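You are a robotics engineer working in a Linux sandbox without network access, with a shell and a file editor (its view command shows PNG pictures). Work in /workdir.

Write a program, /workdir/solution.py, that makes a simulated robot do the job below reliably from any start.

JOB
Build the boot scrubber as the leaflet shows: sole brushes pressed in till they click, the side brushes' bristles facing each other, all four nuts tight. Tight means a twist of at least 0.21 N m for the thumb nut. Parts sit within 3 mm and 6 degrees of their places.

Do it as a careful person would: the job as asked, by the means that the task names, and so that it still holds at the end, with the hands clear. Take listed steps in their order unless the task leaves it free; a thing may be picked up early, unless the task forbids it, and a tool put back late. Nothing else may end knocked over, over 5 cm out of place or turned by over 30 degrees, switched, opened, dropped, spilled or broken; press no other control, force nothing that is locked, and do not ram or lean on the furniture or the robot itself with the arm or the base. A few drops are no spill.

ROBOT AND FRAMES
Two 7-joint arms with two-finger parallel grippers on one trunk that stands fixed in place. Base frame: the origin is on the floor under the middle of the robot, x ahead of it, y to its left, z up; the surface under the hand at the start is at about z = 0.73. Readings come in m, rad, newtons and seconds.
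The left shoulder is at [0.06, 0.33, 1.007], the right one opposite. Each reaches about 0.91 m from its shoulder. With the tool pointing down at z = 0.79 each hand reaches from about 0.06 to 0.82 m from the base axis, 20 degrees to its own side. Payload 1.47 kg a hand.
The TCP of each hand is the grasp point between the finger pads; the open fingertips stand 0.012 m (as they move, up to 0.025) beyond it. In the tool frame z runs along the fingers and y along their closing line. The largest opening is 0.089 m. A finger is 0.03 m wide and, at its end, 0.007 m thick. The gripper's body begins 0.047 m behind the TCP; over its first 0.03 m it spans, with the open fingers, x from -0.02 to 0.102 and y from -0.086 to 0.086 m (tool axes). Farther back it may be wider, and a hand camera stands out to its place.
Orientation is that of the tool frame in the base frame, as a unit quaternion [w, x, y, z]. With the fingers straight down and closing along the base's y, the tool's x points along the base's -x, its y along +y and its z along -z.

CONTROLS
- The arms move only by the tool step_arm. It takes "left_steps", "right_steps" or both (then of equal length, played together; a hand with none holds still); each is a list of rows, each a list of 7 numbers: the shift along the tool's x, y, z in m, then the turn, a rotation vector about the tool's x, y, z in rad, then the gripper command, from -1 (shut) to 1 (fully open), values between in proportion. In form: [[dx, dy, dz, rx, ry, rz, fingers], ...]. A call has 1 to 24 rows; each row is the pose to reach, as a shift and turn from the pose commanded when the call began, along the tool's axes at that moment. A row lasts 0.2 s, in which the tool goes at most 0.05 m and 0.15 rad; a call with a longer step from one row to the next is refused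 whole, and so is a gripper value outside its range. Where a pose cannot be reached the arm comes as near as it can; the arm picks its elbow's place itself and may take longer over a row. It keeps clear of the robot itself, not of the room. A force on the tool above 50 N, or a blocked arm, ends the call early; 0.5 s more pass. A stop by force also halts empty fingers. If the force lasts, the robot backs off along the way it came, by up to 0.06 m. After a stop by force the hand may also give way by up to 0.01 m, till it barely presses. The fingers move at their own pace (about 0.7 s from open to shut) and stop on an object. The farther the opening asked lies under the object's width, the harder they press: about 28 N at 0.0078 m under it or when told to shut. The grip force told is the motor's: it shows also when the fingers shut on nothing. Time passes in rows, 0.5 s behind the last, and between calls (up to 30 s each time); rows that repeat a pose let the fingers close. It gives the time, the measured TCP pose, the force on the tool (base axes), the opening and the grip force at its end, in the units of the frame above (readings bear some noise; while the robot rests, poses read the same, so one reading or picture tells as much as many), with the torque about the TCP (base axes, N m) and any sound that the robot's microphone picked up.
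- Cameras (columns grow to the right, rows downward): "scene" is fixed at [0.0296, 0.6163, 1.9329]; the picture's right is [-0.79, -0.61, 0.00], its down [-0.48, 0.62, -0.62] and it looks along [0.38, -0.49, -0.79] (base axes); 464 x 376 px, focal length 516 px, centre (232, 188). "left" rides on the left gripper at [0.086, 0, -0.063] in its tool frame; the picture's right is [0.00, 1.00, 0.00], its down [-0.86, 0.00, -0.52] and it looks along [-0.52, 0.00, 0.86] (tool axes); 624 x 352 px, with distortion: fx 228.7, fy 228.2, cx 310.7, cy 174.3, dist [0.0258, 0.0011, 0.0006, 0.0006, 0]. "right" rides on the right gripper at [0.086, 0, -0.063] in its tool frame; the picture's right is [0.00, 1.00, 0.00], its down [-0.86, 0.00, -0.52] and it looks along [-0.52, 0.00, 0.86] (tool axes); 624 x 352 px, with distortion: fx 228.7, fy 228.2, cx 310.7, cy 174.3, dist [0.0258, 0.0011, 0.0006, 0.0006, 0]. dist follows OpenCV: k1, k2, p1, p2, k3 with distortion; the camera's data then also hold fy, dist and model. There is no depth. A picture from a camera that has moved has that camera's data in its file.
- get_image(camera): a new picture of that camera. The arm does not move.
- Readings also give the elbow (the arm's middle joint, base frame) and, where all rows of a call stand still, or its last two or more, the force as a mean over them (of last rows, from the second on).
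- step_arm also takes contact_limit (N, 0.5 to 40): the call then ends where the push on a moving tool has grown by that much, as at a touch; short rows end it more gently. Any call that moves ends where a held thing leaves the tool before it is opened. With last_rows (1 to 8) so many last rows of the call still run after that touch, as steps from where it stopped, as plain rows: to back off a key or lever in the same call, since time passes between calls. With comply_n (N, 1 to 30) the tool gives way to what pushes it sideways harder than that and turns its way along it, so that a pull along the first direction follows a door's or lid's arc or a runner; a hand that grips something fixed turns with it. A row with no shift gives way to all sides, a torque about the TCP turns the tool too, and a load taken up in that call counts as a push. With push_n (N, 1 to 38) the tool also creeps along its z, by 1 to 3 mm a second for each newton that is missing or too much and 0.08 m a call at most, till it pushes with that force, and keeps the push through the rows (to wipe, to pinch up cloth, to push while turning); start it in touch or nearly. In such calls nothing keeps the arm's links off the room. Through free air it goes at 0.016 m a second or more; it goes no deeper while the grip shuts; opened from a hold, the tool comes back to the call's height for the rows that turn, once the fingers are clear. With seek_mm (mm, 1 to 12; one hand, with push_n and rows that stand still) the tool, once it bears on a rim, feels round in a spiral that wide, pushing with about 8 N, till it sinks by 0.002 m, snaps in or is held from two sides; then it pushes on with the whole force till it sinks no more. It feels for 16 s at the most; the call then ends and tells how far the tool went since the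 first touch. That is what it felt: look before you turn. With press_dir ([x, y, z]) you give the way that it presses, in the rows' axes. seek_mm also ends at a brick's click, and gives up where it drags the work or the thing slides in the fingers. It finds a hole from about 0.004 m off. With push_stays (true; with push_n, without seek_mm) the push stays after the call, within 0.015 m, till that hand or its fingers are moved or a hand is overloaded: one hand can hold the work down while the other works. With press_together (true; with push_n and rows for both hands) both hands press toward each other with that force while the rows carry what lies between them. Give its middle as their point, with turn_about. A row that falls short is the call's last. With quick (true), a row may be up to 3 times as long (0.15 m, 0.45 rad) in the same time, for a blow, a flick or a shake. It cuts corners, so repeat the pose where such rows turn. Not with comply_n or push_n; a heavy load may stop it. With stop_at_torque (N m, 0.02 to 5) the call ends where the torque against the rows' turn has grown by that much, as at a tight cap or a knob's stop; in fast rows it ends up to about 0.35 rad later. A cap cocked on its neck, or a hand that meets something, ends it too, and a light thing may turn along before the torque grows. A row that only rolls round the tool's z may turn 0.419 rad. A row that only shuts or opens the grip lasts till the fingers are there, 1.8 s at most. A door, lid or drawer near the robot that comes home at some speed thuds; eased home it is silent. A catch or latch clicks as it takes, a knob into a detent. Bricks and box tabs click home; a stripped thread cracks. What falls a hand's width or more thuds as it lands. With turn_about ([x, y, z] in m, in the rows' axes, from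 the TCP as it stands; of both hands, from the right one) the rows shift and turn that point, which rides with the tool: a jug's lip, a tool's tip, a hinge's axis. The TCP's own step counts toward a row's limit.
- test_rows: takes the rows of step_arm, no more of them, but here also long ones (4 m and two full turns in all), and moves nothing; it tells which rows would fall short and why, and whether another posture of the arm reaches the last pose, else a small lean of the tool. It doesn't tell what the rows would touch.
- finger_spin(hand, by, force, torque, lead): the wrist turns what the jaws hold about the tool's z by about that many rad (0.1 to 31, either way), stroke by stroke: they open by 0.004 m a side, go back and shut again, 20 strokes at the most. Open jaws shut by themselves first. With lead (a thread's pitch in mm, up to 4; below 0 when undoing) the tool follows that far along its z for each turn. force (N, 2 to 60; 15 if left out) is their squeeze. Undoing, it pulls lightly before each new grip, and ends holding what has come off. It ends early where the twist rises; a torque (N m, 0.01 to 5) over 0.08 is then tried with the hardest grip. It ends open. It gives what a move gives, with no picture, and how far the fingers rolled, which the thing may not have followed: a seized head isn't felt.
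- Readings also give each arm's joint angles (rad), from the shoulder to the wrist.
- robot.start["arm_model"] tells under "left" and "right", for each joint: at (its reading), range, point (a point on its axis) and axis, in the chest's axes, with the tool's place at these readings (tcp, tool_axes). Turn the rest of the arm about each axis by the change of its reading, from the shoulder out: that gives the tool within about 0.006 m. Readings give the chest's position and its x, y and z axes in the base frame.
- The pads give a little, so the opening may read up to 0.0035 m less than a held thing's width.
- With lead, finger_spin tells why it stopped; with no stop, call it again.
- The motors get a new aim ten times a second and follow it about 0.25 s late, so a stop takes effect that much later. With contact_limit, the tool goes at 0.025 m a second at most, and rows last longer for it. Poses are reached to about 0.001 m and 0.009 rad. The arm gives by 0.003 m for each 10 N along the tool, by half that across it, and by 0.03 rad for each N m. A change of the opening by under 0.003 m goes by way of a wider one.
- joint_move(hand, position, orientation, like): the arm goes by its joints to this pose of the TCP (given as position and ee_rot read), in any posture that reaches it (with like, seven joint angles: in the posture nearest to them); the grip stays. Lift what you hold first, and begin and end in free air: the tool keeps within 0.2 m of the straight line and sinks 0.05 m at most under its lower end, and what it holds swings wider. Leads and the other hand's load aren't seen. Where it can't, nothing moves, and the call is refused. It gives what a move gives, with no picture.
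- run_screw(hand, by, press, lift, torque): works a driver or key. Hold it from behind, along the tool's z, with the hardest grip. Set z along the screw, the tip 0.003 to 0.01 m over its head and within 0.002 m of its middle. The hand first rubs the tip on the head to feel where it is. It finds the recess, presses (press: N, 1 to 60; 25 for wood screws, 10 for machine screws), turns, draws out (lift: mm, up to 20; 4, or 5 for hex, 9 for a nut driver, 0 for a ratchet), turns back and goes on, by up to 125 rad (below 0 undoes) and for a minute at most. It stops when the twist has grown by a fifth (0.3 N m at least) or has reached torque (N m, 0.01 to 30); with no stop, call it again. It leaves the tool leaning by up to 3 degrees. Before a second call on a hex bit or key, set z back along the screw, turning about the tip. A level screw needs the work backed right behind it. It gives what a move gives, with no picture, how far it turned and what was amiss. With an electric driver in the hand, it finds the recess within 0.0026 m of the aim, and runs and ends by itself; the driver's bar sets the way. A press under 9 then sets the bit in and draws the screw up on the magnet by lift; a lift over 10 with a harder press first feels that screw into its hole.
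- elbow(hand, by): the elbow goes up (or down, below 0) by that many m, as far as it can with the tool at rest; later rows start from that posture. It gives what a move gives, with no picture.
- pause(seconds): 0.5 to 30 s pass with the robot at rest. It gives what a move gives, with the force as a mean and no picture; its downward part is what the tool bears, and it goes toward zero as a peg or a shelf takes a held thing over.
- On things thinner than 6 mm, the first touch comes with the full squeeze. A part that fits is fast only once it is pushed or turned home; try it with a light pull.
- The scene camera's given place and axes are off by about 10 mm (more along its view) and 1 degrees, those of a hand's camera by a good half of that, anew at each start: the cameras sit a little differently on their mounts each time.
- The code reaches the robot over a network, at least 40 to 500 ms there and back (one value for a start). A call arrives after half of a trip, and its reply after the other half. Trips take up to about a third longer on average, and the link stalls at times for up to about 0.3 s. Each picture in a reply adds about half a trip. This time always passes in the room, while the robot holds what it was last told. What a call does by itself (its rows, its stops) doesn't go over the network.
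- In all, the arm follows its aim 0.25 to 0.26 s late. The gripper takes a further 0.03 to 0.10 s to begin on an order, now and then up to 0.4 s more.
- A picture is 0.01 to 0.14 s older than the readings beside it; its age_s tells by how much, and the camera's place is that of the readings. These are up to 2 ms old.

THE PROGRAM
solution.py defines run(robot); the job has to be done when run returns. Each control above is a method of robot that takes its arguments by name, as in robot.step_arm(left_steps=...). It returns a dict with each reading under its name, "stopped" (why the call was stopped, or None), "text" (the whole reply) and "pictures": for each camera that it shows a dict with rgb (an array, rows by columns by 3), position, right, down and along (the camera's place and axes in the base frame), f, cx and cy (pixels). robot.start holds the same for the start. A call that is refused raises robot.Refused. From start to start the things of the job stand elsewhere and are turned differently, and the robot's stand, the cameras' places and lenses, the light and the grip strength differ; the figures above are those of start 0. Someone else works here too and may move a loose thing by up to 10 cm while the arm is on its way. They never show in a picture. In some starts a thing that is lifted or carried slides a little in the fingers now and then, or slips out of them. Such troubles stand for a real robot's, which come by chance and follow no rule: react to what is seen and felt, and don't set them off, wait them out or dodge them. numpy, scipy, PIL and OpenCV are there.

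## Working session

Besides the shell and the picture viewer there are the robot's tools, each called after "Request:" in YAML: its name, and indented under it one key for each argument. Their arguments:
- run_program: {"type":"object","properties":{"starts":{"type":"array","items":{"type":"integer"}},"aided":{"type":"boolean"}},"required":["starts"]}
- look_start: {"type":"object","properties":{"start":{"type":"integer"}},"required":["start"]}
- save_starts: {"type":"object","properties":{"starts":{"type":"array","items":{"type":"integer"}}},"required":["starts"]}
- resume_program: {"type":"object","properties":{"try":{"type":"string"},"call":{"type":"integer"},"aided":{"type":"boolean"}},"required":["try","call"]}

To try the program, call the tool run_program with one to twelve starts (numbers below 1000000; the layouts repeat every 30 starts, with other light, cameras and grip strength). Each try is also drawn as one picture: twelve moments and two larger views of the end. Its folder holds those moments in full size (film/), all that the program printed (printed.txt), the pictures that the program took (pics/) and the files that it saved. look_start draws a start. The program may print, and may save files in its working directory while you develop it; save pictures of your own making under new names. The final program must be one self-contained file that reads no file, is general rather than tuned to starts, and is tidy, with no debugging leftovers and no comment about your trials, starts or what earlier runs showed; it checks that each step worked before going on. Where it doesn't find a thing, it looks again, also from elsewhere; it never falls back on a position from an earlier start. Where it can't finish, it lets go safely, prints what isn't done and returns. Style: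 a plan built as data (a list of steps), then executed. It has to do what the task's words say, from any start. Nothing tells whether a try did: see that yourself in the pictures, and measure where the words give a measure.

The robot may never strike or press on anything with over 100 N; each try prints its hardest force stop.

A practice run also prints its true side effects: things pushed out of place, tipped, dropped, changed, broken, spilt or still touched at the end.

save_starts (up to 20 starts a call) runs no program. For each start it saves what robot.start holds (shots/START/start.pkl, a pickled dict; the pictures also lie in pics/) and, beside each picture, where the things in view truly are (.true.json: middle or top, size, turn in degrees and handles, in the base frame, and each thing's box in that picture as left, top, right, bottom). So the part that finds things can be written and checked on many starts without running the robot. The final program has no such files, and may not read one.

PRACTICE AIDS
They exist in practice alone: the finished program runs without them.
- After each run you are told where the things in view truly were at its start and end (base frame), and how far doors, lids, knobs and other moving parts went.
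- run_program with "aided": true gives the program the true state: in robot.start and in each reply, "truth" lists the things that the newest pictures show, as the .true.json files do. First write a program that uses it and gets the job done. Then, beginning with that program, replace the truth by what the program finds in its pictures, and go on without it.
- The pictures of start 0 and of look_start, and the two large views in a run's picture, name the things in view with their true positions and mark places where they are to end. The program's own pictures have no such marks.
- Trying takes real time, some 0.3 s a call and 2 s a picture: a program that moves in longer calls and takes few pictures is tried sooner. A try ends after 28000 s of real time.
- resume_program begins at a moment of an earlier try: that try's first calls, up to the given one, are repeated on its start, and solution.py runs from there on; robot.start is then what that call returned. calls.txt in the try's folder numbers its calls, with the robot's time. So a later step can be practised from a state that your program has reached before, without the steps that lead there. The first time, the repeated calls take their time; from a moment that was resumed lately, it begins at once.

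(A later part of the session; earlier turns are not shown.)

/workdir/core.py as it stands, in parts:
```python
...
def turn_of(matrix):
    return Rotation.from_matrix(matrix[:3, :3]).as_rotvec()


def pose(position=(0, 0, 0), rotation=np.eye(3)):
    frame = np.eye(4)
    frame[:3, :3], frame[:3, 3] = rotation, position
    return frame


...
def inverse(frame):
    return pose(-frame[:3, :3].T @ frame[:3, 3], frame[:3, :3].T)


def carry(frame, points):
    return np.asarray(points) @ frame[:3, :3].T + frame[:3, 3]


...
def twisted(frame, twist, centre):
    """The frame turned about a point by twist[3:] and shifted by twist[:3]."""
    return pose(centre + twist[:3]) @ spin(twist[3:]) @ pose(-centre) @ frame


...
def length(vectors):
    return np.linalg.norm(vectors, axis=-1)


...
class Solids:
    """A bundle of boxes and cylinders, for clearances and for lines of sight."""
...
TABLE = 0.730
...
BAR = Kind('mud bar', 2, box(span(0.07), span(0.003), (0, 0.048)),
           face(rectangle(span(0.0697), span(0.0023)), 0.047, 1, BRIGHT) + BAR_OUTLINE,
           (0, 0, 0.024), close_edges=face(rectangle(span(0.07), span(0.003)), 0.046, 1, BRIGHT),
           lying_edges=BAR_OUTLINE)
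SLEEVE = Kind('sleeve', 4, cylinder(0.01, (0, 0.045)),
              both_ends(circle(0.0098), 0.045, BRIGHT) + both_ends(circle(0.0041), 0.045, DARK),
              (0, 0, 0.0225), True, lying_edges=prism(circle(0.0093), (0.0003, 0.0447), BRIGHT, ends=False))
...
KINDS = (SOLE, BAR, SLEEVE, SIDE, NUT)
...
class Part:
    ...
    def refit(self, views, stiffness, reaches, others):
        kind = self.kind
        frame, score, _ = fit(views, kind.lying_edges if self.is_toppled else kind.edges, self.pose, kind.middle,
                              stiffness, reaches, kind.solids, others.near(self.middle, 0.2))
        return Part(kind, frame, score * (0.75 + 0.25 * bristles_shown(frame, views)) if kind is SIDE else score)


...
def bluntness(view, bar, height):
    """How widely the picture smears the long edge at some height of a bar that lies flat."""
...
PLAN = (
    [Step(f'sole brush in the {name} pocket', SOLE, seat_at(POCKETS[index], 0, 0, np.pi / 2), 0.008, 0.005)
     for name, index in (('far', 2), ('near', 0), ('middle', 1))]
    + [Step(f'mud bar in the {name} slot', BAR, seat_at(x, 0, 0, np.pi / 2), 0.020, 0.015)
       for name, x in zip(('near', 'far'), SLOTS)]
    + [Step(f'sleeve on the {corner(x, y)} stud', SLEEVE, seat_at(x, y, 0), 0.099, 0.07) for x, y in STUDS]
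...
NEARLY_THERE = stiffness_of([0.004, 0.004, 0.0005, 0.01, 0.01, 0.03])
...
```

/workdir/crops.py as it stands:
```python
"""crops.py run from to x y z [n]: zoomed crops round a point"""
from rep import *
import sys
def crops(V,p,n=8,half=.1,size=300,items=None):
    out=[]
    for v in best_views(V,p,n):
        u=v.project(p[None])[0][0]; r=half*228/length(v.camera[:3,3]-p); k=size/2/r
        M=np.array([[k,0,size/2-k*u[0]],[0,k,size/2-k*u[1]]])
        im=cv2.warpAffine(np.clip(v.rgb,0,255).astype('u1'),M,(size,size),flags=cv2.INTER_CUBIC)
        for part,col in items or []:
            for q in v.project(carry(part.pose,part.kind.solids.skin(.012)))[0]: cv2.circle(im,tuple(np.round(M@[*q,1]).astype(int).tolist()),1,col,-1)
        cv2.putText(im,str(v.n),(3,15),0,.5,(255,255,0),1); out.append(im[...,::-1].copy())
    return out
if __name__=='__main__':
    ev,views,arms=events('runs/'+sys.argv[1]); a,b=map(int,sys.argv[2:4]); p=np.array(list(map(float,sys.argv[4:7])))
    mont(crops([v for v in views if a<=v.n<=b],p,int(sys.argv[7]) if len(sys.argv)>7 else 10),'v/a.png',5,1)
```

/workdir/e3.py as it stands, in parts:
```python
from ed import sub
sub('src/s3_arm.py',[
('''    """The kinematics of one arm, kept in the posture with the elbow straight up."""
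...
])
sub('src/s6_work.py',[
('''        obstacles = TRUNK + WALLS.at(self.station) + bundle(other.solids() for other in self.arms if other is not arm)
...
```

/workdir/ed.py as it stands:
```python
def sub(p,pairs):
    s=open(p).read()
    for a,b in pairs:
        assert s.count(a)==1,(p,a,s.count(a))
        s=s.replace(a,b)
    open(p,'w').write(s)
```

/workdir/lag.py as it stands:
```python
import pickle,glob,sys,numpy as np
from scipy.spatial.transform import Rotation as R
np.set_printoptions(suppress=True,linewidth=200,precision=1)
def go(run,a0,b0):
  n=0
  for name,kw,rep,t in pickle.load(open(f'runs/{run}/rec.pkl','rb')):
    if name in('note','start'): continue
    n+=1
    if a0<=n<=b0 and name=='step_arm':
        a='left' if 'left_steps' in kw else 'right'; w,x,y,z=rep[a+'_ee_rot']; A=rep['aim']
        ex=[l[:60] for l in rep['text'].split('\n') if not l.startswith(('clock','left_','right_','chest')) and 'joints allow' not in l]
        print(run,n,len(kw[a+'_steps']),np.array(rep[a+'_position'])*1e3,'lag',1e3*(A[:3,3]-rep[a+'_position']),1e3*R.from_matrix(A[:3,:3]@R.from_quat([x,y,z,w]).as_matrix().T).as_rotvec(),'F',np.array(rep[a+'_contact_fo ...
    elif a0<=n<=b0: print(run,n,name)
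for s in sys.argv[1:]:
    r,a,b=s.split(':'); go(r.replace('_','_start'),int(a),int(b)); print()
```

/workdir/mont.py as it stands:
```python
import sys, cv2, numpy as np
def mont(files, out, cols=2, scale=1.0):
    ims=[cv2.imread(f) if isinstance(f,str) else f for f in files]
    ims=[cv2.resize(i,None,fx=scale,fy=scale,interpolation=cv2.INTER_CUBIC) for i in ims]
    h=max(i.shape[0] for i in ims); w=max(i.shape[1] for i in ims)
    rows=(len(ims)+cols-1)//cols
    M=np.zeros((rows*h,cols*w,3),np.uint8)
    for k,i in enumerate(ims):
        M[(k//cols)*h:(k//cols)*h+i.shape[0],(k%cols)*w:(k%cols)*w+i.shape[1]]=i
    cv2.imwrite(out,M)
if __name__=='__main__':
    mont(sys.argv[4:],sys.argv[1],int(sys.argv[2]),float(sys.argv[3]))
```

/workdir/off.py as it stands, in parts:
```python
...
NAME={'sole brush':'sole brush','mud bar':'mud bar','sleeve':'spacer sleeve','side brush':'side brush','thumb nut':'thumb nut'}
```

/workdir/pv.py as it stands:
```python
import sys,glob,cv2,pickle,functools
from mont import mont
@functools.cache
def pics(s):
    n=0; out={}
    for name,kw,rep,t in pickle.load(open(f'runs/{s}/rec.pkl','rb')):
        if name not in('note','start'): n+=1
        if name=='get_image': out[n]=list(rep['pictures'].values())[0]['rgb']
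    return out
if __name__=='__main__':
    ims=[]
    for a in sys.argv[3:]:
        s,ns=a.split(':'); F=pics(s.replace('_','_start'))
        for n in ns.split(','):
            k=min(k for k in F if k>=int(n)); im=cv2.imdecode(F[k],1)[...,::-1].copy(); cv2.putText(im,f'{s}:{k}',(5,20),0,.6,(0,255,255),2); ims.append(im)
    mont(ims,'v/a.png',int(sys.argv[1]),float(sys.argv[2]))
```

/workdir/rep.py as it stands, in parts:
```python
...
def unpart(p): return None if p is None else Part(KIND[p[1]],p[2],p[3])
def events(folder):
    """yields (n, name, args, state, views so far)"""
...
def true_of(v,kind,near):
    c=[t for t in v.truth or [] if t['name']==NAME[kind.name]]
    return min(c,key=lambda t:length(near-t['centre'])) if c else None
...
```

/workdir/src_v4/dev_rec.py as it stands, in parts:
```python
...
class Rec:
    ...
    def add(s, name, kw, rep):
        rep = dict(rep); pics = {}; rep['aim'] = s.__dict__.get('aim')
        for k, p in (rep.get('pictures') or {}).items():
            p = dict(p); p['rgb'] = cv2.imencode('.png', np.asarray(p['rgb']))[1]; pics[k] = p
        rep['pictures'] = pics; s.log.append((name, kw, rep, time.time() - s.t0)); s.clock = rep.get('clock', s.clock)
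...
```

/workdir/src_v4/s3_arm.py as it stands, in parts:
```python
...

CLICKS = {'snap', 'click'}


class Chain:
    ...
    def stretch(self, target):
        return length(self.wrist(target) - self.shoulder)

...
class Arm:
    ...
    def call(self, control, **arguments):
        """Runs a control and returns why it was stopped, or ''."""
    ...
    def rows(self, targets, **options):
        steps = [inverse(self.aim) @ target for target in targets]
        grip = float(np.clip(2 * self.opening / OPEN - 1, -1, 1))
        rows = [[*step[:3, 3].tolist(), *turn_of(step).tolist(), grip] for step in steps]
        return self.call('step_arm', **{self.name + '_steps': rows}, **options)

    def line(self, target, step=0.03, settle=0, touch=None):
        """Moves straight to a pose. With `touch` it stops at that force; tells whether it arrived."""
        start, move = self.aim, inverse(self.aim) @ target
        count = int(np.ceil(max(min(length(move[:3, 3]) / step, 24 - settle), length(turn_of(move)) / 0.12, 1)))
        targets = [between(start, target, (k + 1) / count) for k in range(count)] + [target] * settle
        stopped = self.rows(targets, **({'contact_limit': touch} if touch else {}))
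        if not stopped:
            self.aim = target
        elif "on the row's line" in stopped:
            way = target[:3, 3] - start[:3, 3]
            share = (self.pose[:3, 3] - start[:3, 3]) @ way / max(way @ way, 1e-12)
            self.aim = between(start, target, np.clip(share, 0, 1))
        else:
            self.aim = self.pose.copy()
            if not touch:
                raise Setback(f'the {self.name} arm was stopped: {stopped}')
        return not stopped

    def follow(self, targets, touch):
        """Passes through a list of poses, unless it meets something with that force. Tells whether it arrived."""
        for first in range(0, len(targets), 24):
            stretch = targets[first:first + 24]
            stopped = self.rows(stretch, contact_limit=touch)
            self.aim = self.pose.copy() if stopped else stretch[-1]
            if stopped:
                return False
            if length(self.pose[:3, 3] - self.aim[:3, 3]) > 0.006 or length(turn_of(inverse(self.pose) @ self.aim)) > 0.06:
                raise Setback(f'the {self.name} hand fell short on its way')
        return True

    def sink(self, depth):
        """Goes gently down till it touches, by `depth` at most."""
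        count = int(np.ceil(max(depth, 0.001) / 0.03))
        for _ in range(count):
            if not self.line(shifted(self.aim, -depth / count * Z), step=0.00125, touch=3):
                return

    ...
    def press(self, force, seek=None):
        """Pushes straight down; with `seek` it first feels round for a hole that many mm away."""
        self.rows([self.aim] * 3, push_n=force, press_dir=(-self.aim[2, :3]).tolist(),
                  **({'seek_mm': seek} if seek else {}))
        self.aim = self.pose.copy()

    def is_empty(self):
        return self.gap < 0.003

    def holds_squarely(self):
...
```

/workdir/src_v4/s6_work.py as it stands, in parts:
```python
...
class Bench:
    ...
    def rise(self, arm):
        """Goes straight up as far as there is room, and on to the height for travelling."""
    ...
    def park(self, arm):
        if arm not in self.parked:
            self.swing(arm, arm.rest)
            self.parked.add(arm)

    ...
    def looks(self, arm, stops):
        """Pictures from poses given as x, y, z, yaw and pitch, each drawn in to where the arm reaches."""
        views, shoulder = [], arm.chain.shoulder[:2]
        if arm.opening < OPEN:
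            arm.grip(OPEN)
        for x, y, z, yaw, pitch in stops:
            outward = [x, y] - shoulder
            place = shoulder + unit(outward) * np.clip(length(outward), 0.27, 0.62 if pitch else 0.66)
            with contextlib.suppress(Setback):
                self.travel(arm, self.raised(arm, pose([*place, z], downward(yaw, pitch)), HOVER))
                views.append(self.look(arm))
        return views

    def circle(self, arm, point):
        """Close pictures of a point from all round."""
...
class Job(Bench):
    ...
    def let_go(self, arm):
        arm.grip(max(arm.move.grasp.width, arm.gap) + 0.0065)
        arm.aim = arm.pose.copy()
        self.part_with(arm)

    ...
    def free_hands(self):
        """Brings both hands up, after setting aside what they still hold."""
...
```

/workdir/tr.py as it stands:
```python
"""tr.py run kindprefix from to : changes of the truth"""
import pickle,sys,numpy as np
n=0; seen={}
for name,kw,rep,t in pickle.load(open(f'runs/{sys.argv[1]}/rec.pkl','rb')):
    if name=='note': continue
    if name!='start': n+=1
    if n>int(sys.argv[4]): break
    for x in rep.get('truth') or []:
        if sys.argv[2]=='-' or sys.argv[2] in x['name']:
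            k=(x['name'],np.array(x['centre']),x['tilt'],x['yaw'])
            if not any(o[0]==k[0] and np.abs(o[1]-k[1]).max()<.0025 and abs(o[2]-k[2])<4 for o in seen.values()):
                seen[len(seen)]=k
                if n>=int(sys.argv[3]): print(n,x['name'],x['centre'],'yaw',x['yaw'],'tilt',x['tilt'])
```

```bash
cd /workdir; export OMP_NUM_THREADS=1 OPENBLAS_NUM_THREADS=1; sed -i "s/kw.get('push_n',''),ex)/'T',np.array(rep[a+'_ft_torque'])*30,kw.get('push_n',''),ex)/" lag.py; python lag.py 013_16:1:4 013_16:52:55 013_16:62:64 013_55:128:133 013_34:76:80 015_60:341:343 015_89:541:547 | cut -c1-250
```

```text
013_start16 1 elbow
013_start16 2 joint_move
013_start16 3 elbow
013_start16 4 joint_move

013_start16 52 6 [627.2  54.2 801.1] lag [-0.2  0.2  1. ] [-1.3  1.2 -2.9] F [-0.6  0.2 -1. ] T [0.  0.6 0.3]  []
013_start16 53 elbow
013_start16 54 2 [627.2  54.3 801.9] lag [-0.2  0.1  0.2] [-2.7  0.2  2.8] F [ 0.1  0.2 -0.1] T [0.  0.6 0.3]  []
013_start16 55 get_image

013_start16 62 get_image
013_start16 63 elbow
013_start16 64 joint_move

013_start55 128 1 [616.4  -6.1 799.4] lag [-1.5 -0.   0.4] [ 0.   0.  -2.2] F [ 0.7  0.8 -1.3] T [ 0.6 -1.5 -0.3]  []
013_start55 129 4 [614.6  -6.1 795.5] lag [-1.1 -0.  -0.3] [ 2.8 -0.  -4.3] F [ 0.2  0.2 -1. ] T [0.6 1.2 0. ]  []
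013_start55 130 19 [614.9  -6.6 780.1] lag [-1.4  0.5 -8.6] [-1.4  1.4 -2.9] F [ 2.2 -1.7 -2.2] T [ 0.3 -0.9 -0.3]  ['heard: snap', 'stopped in row 15 (left hand): the force on the tool changed']
013_start55 131 3 [614.9  -6.  777.6] lag [-1.4 -0.1  2.5] [ 1.4 -7.1 -2.9] F [5.7 0.4 1.7] T [ -5.7 -11.4  12.3] 20 ['the left tool went since the first touch: [0.0001, 0.0006, -']
013_start55 132 1 [615.   -6.  777.6] lag [-0.1  0.   0. ] [0. 0. 0.] F [-0.5 -0.4 -0.3] T [0.6 0.9 0. ]  []
013_start55 133 8 [612.3  -9.4 902.7] lag [2.6 3.4 1.9] [ -2.7 -22.6  25.5] F [0.1 0.2 0. ] T [ 0.9 -1.2  0.9]  ['heard: pop']

013_start34 76 5 [402.5 -47.3 795.2] lag [ 0.9 -0.2 -0.6] [0.2 3.  2.6] F [0.6 0.5 0.1] T [0.  0.6 1.2]  []
013_start34 77 19 [402.9 -48.1 781.1] lag [ 0.5  0.6 -9. ] [ 1.6  1.4 -0.1] F [ 0.  -0.4 -2.2] T [-2.7  1.8  0.3]  ['heard: snap', 'stopped in row 13 (left hand): the force on the tool changed']
013_start34 78 3 [403.3 -47.9 778.7] lag [0.1 0.4 2.4] [ -8.4 -10.1  16.3] F [0.9 2.4 7.8] T [-1.5 -0.9  9.6] 20 ['the left tool went since the first touch: [0.0002, 0.0001, -']
013_start34 79 1 [403.4 -47.9 778.8] lag [-0.1  0.  -0.1] [-0.  -0.2 -2.8] F [ 0.  -0.8  0.1] T [-0.6  0.3  0.9]  []
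013_start34 80 8 [399.3 -47.1 901.3] lag [ 4.  -0.8  5.5] [-8.4 -1.7 14.4] F [0.3 0.8 0.4] T [-0.3  0.   0. ]  []

015_start60 341 3 [565.5  74.6 828.7] lag [-2.7  0.7  0.4] [  2.3 -11.9 -42. ] F [1.1 1.  0.9] T [ -1.8   0.  -36.6] 3 ['the left tool went since the first touch: [0.0026, -0.0001, ']
015_start60 342 1 [565.5  74.6 828.8] lag [0.  0.  1.9] [-2.  2. -2.] F [ 3.6  0.3 -3.3] T [ -1.2  -0.9 -35.4]  []
015_start60 343 20 [565.7  74.6 905.1] lag [-0.2  0.   0.9] [ -2.   2. -40.] F [ 0.7  0.  -1.5] T [ 0.3 -0.3  0.3]  []

015_start89 541 2 [576.8  24.3 798.1] lag [-0.3  0.9  0.2] [ 1.5 -1.4 -2.8] F [-1.2  0.5 -0.2] T [0.9 0.9 1.2]  []
015_start89 542 17 [576.8  24.7 795.8] lag [ -0.3   0.5 -18. ] [ 1.4 -1.4  0. ] F [ 0.1  0.3 -0.6] T [-1.2  0.6 -0.3]  ['stopped in row 4 (left hand): the force on the tool changed ']
015_start89 543 3 [577.4  26.1 795.6] lag [-0.9 -0.9  0.2] [ 19.6 -31.1  22.9] F [-6.5 -9.6  8.5] T [-3.6 10.2  8.7] 20 ['the left tool went since the first touch: [0.0004, 0.0013, 0']
015_start89 544 2 [577.5  26.3 795.7] lag [-0.1 -0.2  2.9] [ 2.8 -2.9  0. ] F [ -6.  -11.3   4.9] T [-7.5  8.4  9.3]  []
015_start89 545 4 [577.7  30.6 801.9] lag [-0.3 -4.5  6. ] [-0.  -2.9 -2.8] F [-3.4 -7.6 -0.7] T [-8.1  7.2  6.6]  []
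015_start89 546 12 [581.7  36.6 890.5] lag [ -4.3 -10.5   6.8] [-14.1   5.8  -2.8] F [-0.1  0.1 -0.4] T [ 0.   0.3 -0.9]  []
015_start89 547 24 [637.2 185.7 792.2] lag [ -3.3 -11.9   4.9] [-16.2   4.9  -3.1] F [-0.9 -0.1 -1.7] T [ 0.6 -1.2  0.3]  []
```

```bash
cd /workdir; export OMP_NUM_THREADS=1 OPENBLAS_NUM_THREADS=1; cat > e.py <<'E'
from ed import sub
sub('src/s3_arm.py',[
("""CLICKS = {'snap', 'click'}
""","""CLICKS = {'snap', 'click'}
GIVE = np.array([0.00015, 0.00015, 0.0003, 0.03, 0.03, 0.03])  # of an arm pointing down, per N and per N m
"""),
("""    def line(self, target, step=0.03, settle=0, touch=None):
""","""    def is_off(self):
        error = inverse(self.pose) @ self.aim
        return length(error[:3, 3]) > 0.003 or length(turn_of(error)) > 0.018

    def arrive(self, target):
        \"\"\"Notes the commanded pose. A push may have displaced it, which shows once the hand is free.\"\"\"
        self.aim = target
        if self.is_off() and length(self.force) < 3:
            self.call('pause', seconds=0.5)
            if self.is_off():
                self.aim = self.pose.copy()

    def line(self, target, step=0.03, settle=0, touch=None):
"""),
("""        if not stopped:
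            self.aim = target
        elif""","""        if not stopped:
            self.arrive(target)
        elif"""),
("""            stopped = self.rows(stretch, contact_limit=touch)
            self.aim = self.pose.copy() if stopped else stretch[-1]
            if stopped:
                return False
            if length(self.pose[:3, 3] - self.aim[:3, 3]) > 0.006 or length(turn_of(inverse(self.pose) @ self.aim)) > 0.06:
""","""            if self.rows(stretch, contact_limit=touch):
                self.aim = self.pose.copy()
                return False
            self.arrive(stretch[-1])
            if length(self.pose[:3, 3] - stretch[-1][:3, 3]) > 0.015:
"""),
("""        \"\"\"Pushes straight down; with `seek` it first feels round for a hole that many mm away.\"\"\"
""","""        \"\"\"Pushes straight down and eases off; with `seek` it first feels round for a hole that many mm away.\"\"\"
"""),
("""                  **({'seek_mm': seek} if seek else {}))
        self.aim = self.pose.copy()
""","""                  **({'seek_mm': seek} if seek else {}))
        pressed = self.aim = self.pose.copy()
        if length(self.force) > 4 or length(self.torque) > 0.3:
            self.aim = twisted(pressed, -GIVE * np.r_[self.force, self.torque], pressed[:3, 3])
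            self.line(pressed, step=0.005)
"""),
])
sub('src/s6_work.py',[
("""        with contextlib.suppress(Setback):
            self.free_hands()
        for arm in self.arms:
            with contextlib.suppress(Setback):
                self.park(arm)
""","""        \"\"\"Takes both hands out of the way, after putting down what they hold.\"\"\"
        for _ in range(3):
            with contextlib.suppress(Setback):
                self.free_hands()
        for arm in self.arms:
            with contextlib.suppress(Setback):
                if arm.held:
                    arm.sink(arm.pose[2, 3] - TABLE)
                    self.let_go(arm)
                    self.rise(arm)
                self.park(arm)
""")])
E
python e.py; python tr.py 015_start74 brush 440 660; python dump.py 015_start74 505 514 | cut -c1-200;  python dump.py 015_start74 556 563 | cut -c1-200; echo; python tr.py 015_start77 side 300 460;python dump.py 015_start77 349 357 | cut -c1-200
```

```text
450 side brush [0.533, -0.293, 0.787] yaw -180.0 tilt 0
451 side brush [0.415, -0.021, 0.788] yaw -164.0 tilt 80
451 side brush [0.481, -0.129, 0.882] yaw -128.0 tilt 5
452 side brush [0.479, -0.071, 0.828] yaw -111.0 tilt 7
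453 side brush [0.48, -0.072, 0.891] yaw -111.0 tilt 7
454 side brush [0.491, -0.239, 0.809] yaw -162.0 tilt 7
455 side brush [0.536, -0.294, 0.786] yaw 180.0 tilt 7
457 side brush [0.534, -0.295, 0.772] yaw 180.0 tilt 6
467 sole brush [0.467, 0.274, 0.774] yaw 180.0 tilt 0
468 sole brush [0.457, 0.133, 0.819] yaw 146.0 tilt 0
469 sole brush [0.452, 0.121, 0.802] yaw 130.0 tilt 0
508 sole brush [0.451, 0.12, 0.816] yaw 130.0 tilt 0
509 side brush [0.392, -0.034, 0.791] yaw 179.0 tilt 81
509 sole brush [0.448, -0.033, 0.793] yaw 90.0 tilt 2
510 side brush [0.37, -0.038, 0.783] yaw 0.0 tilt 104
510 sole brush [0.419, -0.046, 0.801] yaw 90.0 tilt 2
511 sole brush [0.417, -0.046, 0.814] yaw 90.0 tilt 2
512 sole brush [0.482, 0.019, 0.838] yaw 147.0 tilt 2
513 sole brush [0.497, 0.071, 0.867] yaw -127.0 tilt 2
514 sole brush [0.406, 0.085, 0.846] yaw -38.0 tilt 2
515 sole brush [0.335, 0.095, 0.788] yaw 0.0 tilt 2
518 sole brush [0.335, 0.096, 0.769] yaw 0.0 tilt 2
519 side brush [0.371, -0.042, 0.783] yaw 0.0 tilt 105
519 sole brush [0.335, 0.096, 0.762] yaw -1.0 tilt 0
559 sole brush [0.335, 0.097, 0.784] yaw -1.0 tilt 0
560 side brush [0.371, -0.056, 0.784] yaw 0.0 tilt 104
560 sole brush [0.419, 0.044, 0.884] yaw -1.0 tilt 0
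561 side brush [0.37, -0.063, 0.784] yaw 0.0 tilt 100
561 sole brush [0.434, -0.002, 0.831] yaw 43.0 tilt 4
562 sole brush [0.433, -0.002, 0.879] yaw 43.0 tilt 4
563 sole brush [0.351, 0.089, 0.798] yaw 0.0 tilt 4
566 sole brush [0.334, 0.096, 0.766] yaw 0.0 tilt 4
605 sole brush [0.333, 0.097, 0.778] yaw 0.0 tilt 0
606 sole brush [0.438, 0.069, 0.883] yaw 0.0 tilt 0
607 sole brush [0.424, -0.005, 0.832] yaw 52.0 tilt 4
608 sole brush [0.424, -0.004, 0.87] yaw 52.0 tilt 4
609 sole brush [0.371, 0.081, 0.829] yaw 1.0 tilt 4
653 sole brush [0.333, 0.098, 0.795] yaw 1.0 tilt 0
654 sole brush [0.323, 0.022, 0.809] yaw 73.0 tilt 1
655 side brush [0.373, -0.063, 0.784] yaw 0.0 tilt 98
655 sole brush [0.326, -0.009, 0.808] yaw 90.0 tilt 0
656 sole brush [0.328, -0.009, 0.825] yaw 90.0 tilt 0
657 sole brush [0.332, 0.057, 0.811] yaw 30.0 tilt 1
658 sole brush [0.335, 0.095, 0.811] yaw 0.0 tilt 1
505 step_ r 1278.0 [447.8 124.6 848.9] F [ 0.1  0.  -0.1] g60.6 {'contact_limit': 6} 
506 step_ r 1280.3 [448.9 121.9 814.3] F [ 0.   0.4 -0.3] g60.6 {'contact_limit': 6} 
507 step_ r 1281.3 [448.1 121.6 814.3] F [-0.1  0.1  0.7] g36.3  
    <take  
    >insert  
    >bring  
508 step_ r 1284.8 [448.8 121.4 828. ] F [ 0.4  0.2 -0.6] g36.3 {'contact_limit': 15} 
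509 step_ r 1293.0 [448.4 -29.5 804.9] F [ 0.1 -0.3 -1.4] g36.3 {'contact_limit': 8} 
510 step_ r 1295.6 [418.7 -43.1 813.5] F [ 2.  -0.4  0.2] g36.3 {'contact_limit': 8} stopped in row 7 (right hand): TOUCH
    !bring the sole brush met something on its way and may have slid 
    !insert the sole brush met something on its way and may have slid 
    >take_stock  
    >set_aside  
    >bring  
511 step_ r 1299.5 [417.4 -42.9 826.7] F [0.1 1.1 0.2] g36.3 {'contact_limit': 15} 
512 step_ r 1306.2 [478.7  20.4 849.9] F [-0.3 -0.8 -0.6] g36.3 {'contact_limit': 8} 
513 step_ r 1314.3 [494.9  68.5 879.3] F [-0.4  0.1 -0.2] g36.3 {'contact_limit': 8} 
514 step_ r 1321.5 [408.1  83.2 858.1] F [ 0.9 -0.7 -0.9] g36.3 {'contact_limit': 8} 
556 step_ l 1431.7 [321.3  96.4 805.1] F [0.3 0.5 0.9] g47.0 {'contact_limit': 6} 
557 step_ l 1434.2 [325.6  96.8 770.8] F [ 0.6 -0.8  0.6] g47.0 {'contact_limit': 6} 
558 step_ l 1435.7 [325.6  97.  770.9] F [-1.5  1.2  2.9] g35.9  
    <take  
    >insert  
    >bring  
559 step_ l 1438.2 [325.8  97.  792.5] F [ 0.2  0.1 -0.2] g35.9 {'contact_limit': 15} 
560 step_ l 1446.8 [410.3  44.2 892.8] F [-0.5  0.3 -1. ] g35.9 {'contact_limit': 8} 
561 step_ l 1452.9 [426.9  -8.4 839.9] F [ 0.3 -0.2 -0.9] g35.9 {'contact_limit': 8} stopped in row 19 (left hand): TOUCH
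    !bring the sole brush met something on its way and may have slid 
    !insert the sole brush met something on its way and may have slid 
    >take_stock  
    >set_aside  
    >bring  
562 step_ l 1456.3 [426.6  -7.9 888. ] F [ 0.1  0.  -0.4] g35.9 {'contact_limit': 15} 
563 step_ l 1466.1 [341.4  89.1 807.1] F [-1.2 -1.2 -1. ] g35.9 {'contact_limit': 8} 

310 side brush [0.699, -0.3, 0.773] yaw 67.0 tilt 6
311 side brush [0.567, -0.341, 0.782] yaw 67.0 tilt 6
312 side brush [0.559, -0.278, 0.783] yaw 67.0 tilt 6
313 side brush [0.561, -0.265, 0.771] yaw 62.0 tilt 10
314 side brush [0.56, -0.267, 0.77] yaw 62.0 tilt 5
352 side brush [0.56, -0.267, 0.784] yaw 62.0 tilt 5
353 side brush [0.513, -0.144, 0.793] yaw 6.0 tilt 3
354 side brush [0.492, -0.008, 0.838] yaw -66.0 tilt 1
355 side brush [0.451, 0.05, 0.811] yaw -180.0 tilt 85
355 side brush [0.492, -0.008, 0.848] yaw -66.0 tilt 1
356 side brush [0.512, -0.15, 0.798] yaw -90.0 tilt 0
357 side brush [0.515, -0.186, 0.787] yaw -90.0 tilt 2
359 side brush [0.515, -0.185, 0.764] yaw -90.0 tilt 1
400 side brush [0.515, -0.186, 0.774] yaw -90.0 tilt 0
401 side brush [0.526, -0.027, 0.824] yaw -90.0 tilt 0
402 side brush [0.454, 0.054, 0.813] yaw -140.0 tilt 69
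402 side brush [0.528, 0.005, 0.825] yaw -89.0 tilt 0
403 side brush [0.454, 0.052, 0.813] yaw -147.0 tilt 73
403 side brush [0.529, 0.006, 0.838] yaw -90.0 tilt 0
404 side brush [0.453, 0.046, 0.81] yaw -180.0 tilt 87
404 side brush [0.519, -0.147, 0.797] yaw -90.0 tilt 0
349 step_ r 1029.5 [ 547.3 -257.2  826. ] F [ 0.2 -1.3  0.3] g74.8 {'contact_limit': 6} 
350 step_ r 1032.3 [ 544.8 -257.4  790.7] F [ 0.6  0.1 -0.9] g74.8 {'contact_limit': 6} 
351 step_ r 1034.5 [ 544.7 -257.5  791. ] F [-1.1 -0.1  0.1] g50.7  
    <take  
    >insert  
    >bring  
352 step_ r 1037.4 [ 544.6 -257.4  804.9] F [-0.3  0.7 -1.7] g50.7 {'contact_limit': 15} 
353 step_ r 1050.4 [ 511.  -125.3  813.9] F [-0.8 -0.4 -1.5] g50.7 {'contact_limit': 8} 
354 step_ r 1061.5 [509.8  -0.1 858.2] F [ 0.2 -0.8 -0.2] g50.7 {'contact_limit': 8} stopped in row 22 (right hand): TOUCH
    !bring the side brush met something on its way and may have slid 
    !insert the side brush met something on its way and may have slid 
    >take_stock  
    >set_aside  
    >bring  
355 step_ r 1064.3 [509.4  -0.5 868.6] F [ 0.2 -0.3 -1.1] g50.7 {'contact_limit': 15} 
356 step_ r 1076.6 [ 531.2 -149.8  818.2] F [ 0.1  0.  -1.5] g50.7 {'contact_limit': 8} 
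357 step_ r 1079.3 [ 534.5 -185.8  808.8] F [ 0.5  0.5 -1.1] g50.7 {'contact_limit': 8} 
```

```bash
cd /workdir; export OMP_NUM_THREADS=1 OPENBLAS_NUM_THREADS=1; cat > bench.py <<'E'
"""bench.py runs...: compares each survey's loose list with the truth"""
from rep import *
import sys
def surveys(run):
    ev,views,arms=events('runs/'+run); k0=None
    for i,(n,name,args,st,k) in enumerate(ev):
        if name=='>survey': k0=k
        if name=='>find_loose': before=st; fitted=[PLAN[x[1]] for x in args[1]]
        if name=='<find_loose' and k0 is not None:
            for a,s in zip(arms,st['arms']): a.mount,a.bias,a.gain=s['mount'],s['bias'],s['gain']
            V=views[k0:k]; T=[]
            for v in V[::-1]:
                for t in v.truth or []:
                    if t['name'] in NAME.values() and not any(o['name']==t['name'] and length(np.array(o['centre'])-t['centre'])<.004 for o in T): T.append(t)
            yield n,V,T,before,st,fitted
def compare(T,loose,S,fitted):
    out=[]; used=set()
    for t in T:
        kind=[k for k in KINDS if NAME[k.name]==t['name']][0]; c=np.array(t['centre'])
        if any(s.kind is kind and length((carry(S@s.seat,kind.middle)-c)[:2])<.005 and abs((carry(S@s.seat,kind.middle)-c)[2])<.012 for s in fitted): continue
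        P=[p for p in loose if p.kind is kind]; p=min(P,key=lambda p:length(p.middle-c)) if P else None
        d=length(p.middle-c) if p else 1
        if d<.03: used.add(id(p))
        dt=abs(np.degrees(p.tilt)-t['tilt']) if p else 0
        if kind is SLEEVE: dt=min(dt,abs(180-np.degrees(p.tilt)-t['tilt'])) if p else 0
        if kind is BAR and p and p.is_toppled: dt=min(dt,abs(180-np.degrees(p.tilt)-t['tilt']))
        if d>.0045 or dt>7: out.append('%s %s y%.0f t%.0f: %s'%(kind.name[:4],np.round((c-S[:3,3])*1e3).astype(int),t['yaw'],t['tilt'],'MISS' if d>.03 else 'off %.0f t%.0f s%.2f'%(d*1e3,np.degrees(p.tilt),p.score)))
    out+=['GHOST %s %s s%.2f'%(p.kind.name[:4],np.round((p.middle-S[:3,3])*1e3).astype(int),p.score) for p in loose if id(p) not in used]
    return out
if __name__=='__main__':
  for run in sys.argv[1:]:
    last=None
    for n,V,T,before,st,fitted in surveys(run):
        o=compare(T,[unpart(p) for p in st['loose']],st['station'],fitted)
        print(run[4:],n,' | '.join(o) if o!=last or not o else '"'); last=o
E
python bench.py $(cd runs; ls -d 015_* | grep -v 71) | grep -v ' [0-9]* $'
```

```text
start60 83 sole [  2 149 764] y165 t76: off 1 t64 s0.63
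start60 152 slee [ 46 176 751] y64 t90: MISS | sole [  2 149 764] y165 t76: off 3 t66 s0.59
start60 194 sole [  2 149 764] y165 t76: off 3 t66 s0.60 | thum [ -99 -160  750] y-122 t0: MISS | thum [-152 -184  750] y0 t0: MISS
start60 260 sole [  2 149 764] y165 t76: off 2 t66 s0.63 | thum [ -99 -160  750] y-122 t0: MISS | thum [-152 -184  750] y0 t0: MISS
start60 301 sole [  2 149 764] y165 t76: off 2 t66 s0.66 | thum [ -99 -160  750] y-122 t0: MISS | thum [-152 -184  750] y0 t0: MISS
start62 276 side [  0  80 779] y-90 t2: MISS
start62 319 "
start65 476 sole [-176   10  762] y90 t0: off 11 t0 s0.55
start65 622 sole [ 37  12 798] y120 t29: MISS
start65 657 sole [ 37  12 798] y120 t29: off 5 t23 s0.54
start68 81 sole [-30 113 770] y171 t98: MISS
start68 148 sole [-30 112 770] y170 t98: off 6 t67 s0.45
start68 193 mud  [-117  -20  790] y90 t12: off 9 t26 s0.60 | sole [-30 112 770] y170 t98: MISS
start68 257 sole [-31 112 770] y169 t98: off 2 t18 s0.47
start68 298 sole [-31 112 770] y168 t98: off 1 t90 s0.41
start68 345 sole [-31 111 770] y168 t98: MISS | GHOST sole [ 62   0 772] s0.58
start68 428 sole [-38 109 770] y158 t98: MISS | GHOST sole [ 62   0 772] s0.60
start68 529 sole [-39 106 770] y157 t90: MISS | GHOST sole [ 62   0 772] s0.66
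start68 591 mud  [103  -9 768] y-90 t129: off 0 t52 s0.80 | sole [-39 107 770] y157 t90: MISS | GHOST sole [ 62   0 772] s0.65
start68 632 side [109 171 774] y-106 t130: off 1 t50 s0.87 | mud  [103  -9 768] y-90 t129: off 1 t50 s0.70 | sole [-39 107 770] y157 t90: MISS | GHOST sole [ 62  -1 772] s0.61
start74 310 side [-58   8 804] y-180 t78: MISS
start74 353 "
start74 391 "
start74 443 side [-47  30 788] y-163 t80: MISS | side [  70 -237  762] y-180 t0: off 4 t9 s0.75
start74 501 side [-50  34 788] y-164 t80: MISS
start74 551 side [-94  13 783] y0 t105: MISS
start74 598 side [-95  -8 784] y0 t100: MISS
start74 645 side [-95  -8 784] y0 t103: MISS
start77 193 mud  [-110   -3  759] y38 t95: off 1 t77 s0.79
start77 303 side [-66  61 811] y-164 t76: MISS
start77 345 "
start77 392 side [-64  55 811] y-180 t85: MISS
start77 439 side [-62  51 810] y-180 t87: MISS
start77 496 side [-58  42 809] y-180 t89: MISS | sole [ 24  67 828] y4 t22: MISS
start77 531 side [-58  42 809] y180 t89: MISS | mud  [-112   -3  759] y38 t95: MISS | GHOST mud  [ 164 -132  857] s0.43
start84 284 side [ -38 -114  784] y-18 t104: MISS | thum [ -51 -187  752] y18 t16: off 3 t0 s0.65
start84 325 side [ -38 -115  784] y-18 t104: MISS | thum [ -51 -187  752] y18 t17: off 2 t3 s0.72
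start84 373 side [ -35 -110  779] y90 t84: MISS
start84 421 side [ -28 -133  776] y90 t82: MISS
start84 462 "
start84 529 mud  [ 24  -9 807] y-14 t30: MISS | side [ -25 -134  776] y90 t83: MISS | GHOST mud  [ 124 -109  875] s0.59
start84 568 mud  [ 24  -9 807] y-14 t30: MISS | side [ -25 -134  776] y90 t83: MISS | GHOST mud  [120  -8 874] s0.47
start84 607 side [ -25 -134  776] y90 t83: off 13 t19 s0.41
start84 649 mud  [123   7 767] y-52 t71: MISS | side [ -25 -134  776] y90 t83: MISS | GHOST mud  [219 603 756] s0.48
start86 192 mud  [ -67 -298  759] y-78 t90: off 1 t82 s0.77
start86 251 mud  [ -53 -294  759] y-69 t90: off 2 t81 s0.73
start86 297 side [ -14 -105  779] y-2 t179: off 1 t1 s0.87 | thum [  -6 -152  750] y-67 t1: MISS
start86 338 side [ -15 -106  779] y-2 t179: off 1 t1 s0.85 | thum [  -6 -152  750] y-67 t1: MISS
start86 422 side [ -15 -106  779] y-2 t179: off 1 t1 s0.92 | thum [  -6 -152  750] y-67 t1: MISS
start86 509 side [ -16 -107  779] y-2 t179: off 1 t1 s0.91 | thum [  -7 -152  750] y-67 t1: MISS | GHOST thum [-178 -459  756] s0.45
start89 233 side [ 52   6 783] y90 t97: off 13 t33 s0.44
start89 268 side [ 52   6 783] y90 t97: off 13 t34 s0.41
start89 303 side [ 52   6 783] y90 t97: MISS
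start89 363 side [ 58  26 784] y166 t88: off 14 t22 s0.49
start89 411 side [ 58  26 784] y166 t88: MISS
start89 457 side [ 39 -10 777] y101 t90: MISS
start89 508 side [ 41 -25 781] y92 t153: off 1 t27 s0.86
```

```bash
cd /workdir; export OMP_NUM_THREADS=1 OPENBLAS_NUM_THREADS=1; cat > cases.py <<'E'
from bench import *
from crops import crops
ims=[]
for a in sys.argv[2:]:
    run,n,x,y,z=a.split(':')
    for m,V,T,before,st,fitted in surveys(run.replace('_','_start')):
        if m==int(n):
            p=st['station'][:3,3]+np.array([x,y,z],float)/1e3
            c=crops(V,p,int(sys.argv[1]),half=.13,size=250); ims+=c+[0*c[0]]*(int(sys.argv[1])-len(c)); break
mont(ims,'v/a.png',6,1)
E
python cases.py 3 015_74:310:-58:8:804 015_74:551:-94:13:783 015_77:303:-66:61:811 015_84:284:-38:-114:784 015_89:233:52:6:783 015_68:81:-30:113:770 015_60:194:-120:-170:750 015_86:297:-6:-152:750 015_77:531:-112:-3:759 015_84:529:24:-9:807
```

```text
(no output)
```

View /workdir/v/a.png

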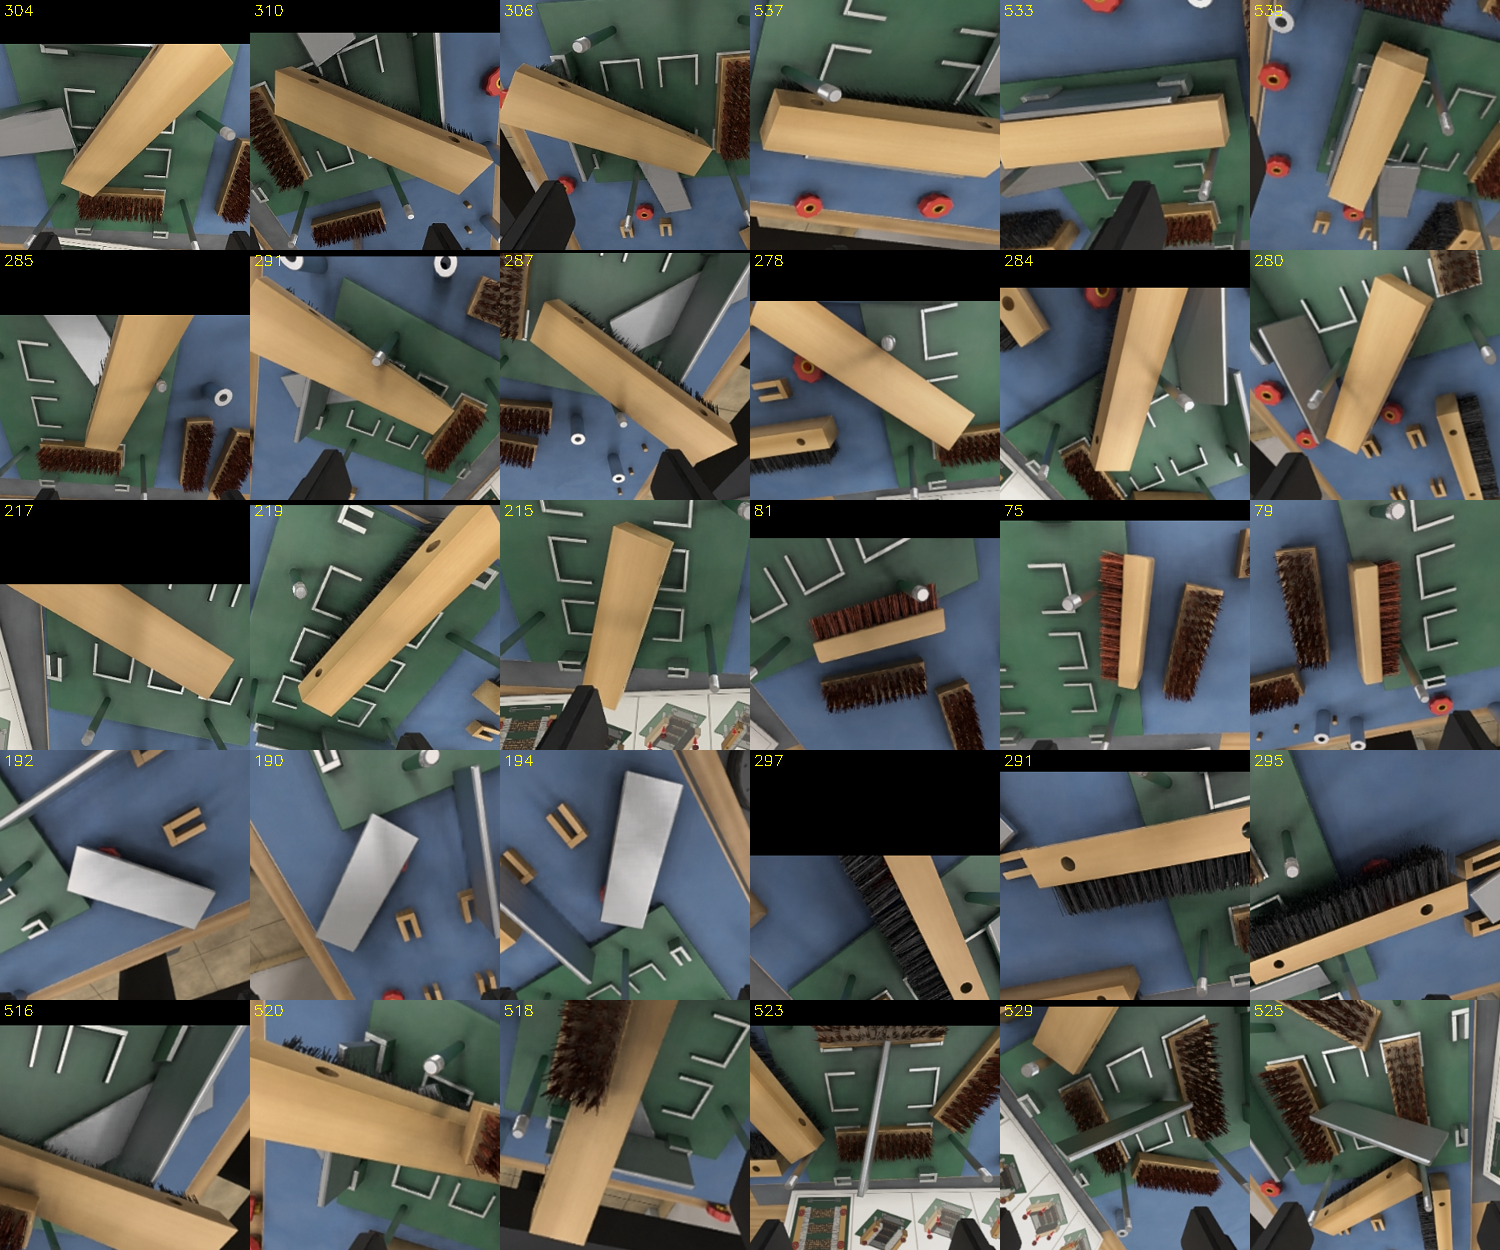

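```bash
cd /workdir; export OMP_NUM_THREADS=1 OPENBLAS_NUM_THREADS=1; python tr.py 015_start86 mud 150 262; python dump.py 015_start86 220 228 | cut -c1-200; python - <<'E'
from rep import *
for run in ('015_start86','015_start65','015_start74','015_start84','015_start68','015_start82','015_start77','015_start60','015_start89','015_start62','015_start80'):
    ev,views,arms=events('runs/'+run)
    for i,(n,name,args,st,k) in enumerate(ev):
        if name=='>take' and args[0][2][1]=='mud bar':
            m=args[0]; p=Part(BAR,m[3]); end=[e for e in ev[i:] if e[1] in('<take','!take')]
            if not p.is_toppled or not end or end[0][4]==k: continue
            v=views[k]; seen=p.refit([v],NEARLY_THERE,(0.004,0.003,0.002,0.0015),Solids()); t=true_of(v,BAR,p.middle)
            print(run,v.n,'tilt %.0f'%np.degrees(p.tilt),'up',p.pose[:3,2].round(2),'x',p.pose[:3,0].round(2),'true',t['centre'],t['yaw'],t['tilt'],'err',((seen.middle-t['centre'])*1e3).round(1),'blunt %.2f %.2f'%(bluntness(v,seen,0),bluntness(v,seen,.048)),end[0][2] if end[0][1][0]=='!' else 'ok')
E
python pv.py 2 1.2 015_86:195,223,254 015_65:625 015_74:665 015_84:653
```

```text
157 mud bar [0.479, -0.355, 0.766] yaw -90.0 tilt 4
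158 mud bar [0.481, -0.355, 0.793] yaw -90.0 tilt 5
159 mud bar [0.47, -0.346, 0.794] yaw -75.0 tilt 5
160 mud bar [0.464, -0.347, 0.773] yaw -75.0 tilt 22
161 mud bar [0.448, -0.353, 0.759] yaw -78.0 tilt 90
225 mud bar [0.462, -0.349, 0.759] yaw -69.0 tilt 90
220 joint r 597.6 [ 450.2 -404.7  896.8] F [ 0.5 -0.3  0.2] g88.8  
221 step_ r 599.6 [ 449.1 -403.8  851.5] F [-0.4 -0.6  0.7] g71.5  
222 pic right
223 step_ r 602.8 [ 451.2 -401.8  817.2] F [-0.2 -0.4  0.1] g71.5 {'contact_limit': 6} 
224 step_ r 605.6 [ 456.3 -402.8  780.5] F [ 0.2  0.6 -0.4] g71.5 {'contact_limit': 6} 
225 step_ r 607.8 [ 455.7 -404.   786.6] F [-0.3 -0.1  1.4] g0.0  stops so far: 1, the hardest at 50 N | stopped in row 1 (right hand): the force on the tool passed its limit at 50 N (the readings are
226 step_ r 609.6 [ 455.7 -403.8  786.6] F [ 0.3 -0.7 -0.5] g72.0  stops so far: 1, the hardest at 50 N
227 step_ r 612.1 [ 448.9 -403.4  852.5] F [ 0.8 -1.1  0.6] g72.0  stops so far: 1, the hardest at 50 N
    !take the fingers did not close on the mud bar 
    >take_stock  
228 step_ r 613.9 [ 450.5 -404.9  901.8] F [-0.1  0.6  0. ] g72.0  stops so far: 1, the hardest at 50 N
    >survey  
    >tour  
015_start86 195 tilt 82 up [0.96 0.22 0.14] x [ 0.22 -0.98  0.02] true [0.448, -0.353, 0.759] -78.0 90 err [-0.3 -0.5 -0.4] blunt 4.01 3.15 the mud bar has its chamfered edge on the other side
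015_start86 222 tilt 95 up [-0.97 -0.21 -0.09] x [-0.21  0.98 -0.01] true [0.448, -0.353, 0.759] -78.0 90 err [-1.1  1.3  0.6] blunt 3.55 3.76 the fingers did not close on the mud bar
015_start86 254 tilt 81 up [0.92 0.35 0.15] x [ 0.36 -0.93 -0.02] true [0.462, -0.349, 0.759] -69.0 90 err [-1.7 -1.2  1.1] blunt 3.57 3.36 the mud bar has its chamfered edge on the other side
015_start65 625 tilt 87 up [ 0.99 -0.14  0.05] x [-0.14 -0.99 -0.09] true [0.421, -0.253, 0.752] -99.0 89 err [0.7 0.3 0.7] blunt 4.11 3.68 the mud bar has its chamfered edge on the other side
015_start74 665 tilt 87 up [0.98 0.21 0.06] x [ 0.21 -0.97 -0.11] true [0.44, -0.185, 0.754] -77.0 92 err [-0.1 -0.3  0.2] blunt 5.14 4.09 the mud bar has its chamfered edge on the other side
015_start84 653 tilt 83 up [-0.02  0.99  0.12] x [ 1.    0.02 -0.05] true [0.638, 0.002, 0.767] -52.0 71 err [ 92.3 601.1 -10.9] blunt 7.57 5.62 the mud bar has its chamfered edge on the other side
```

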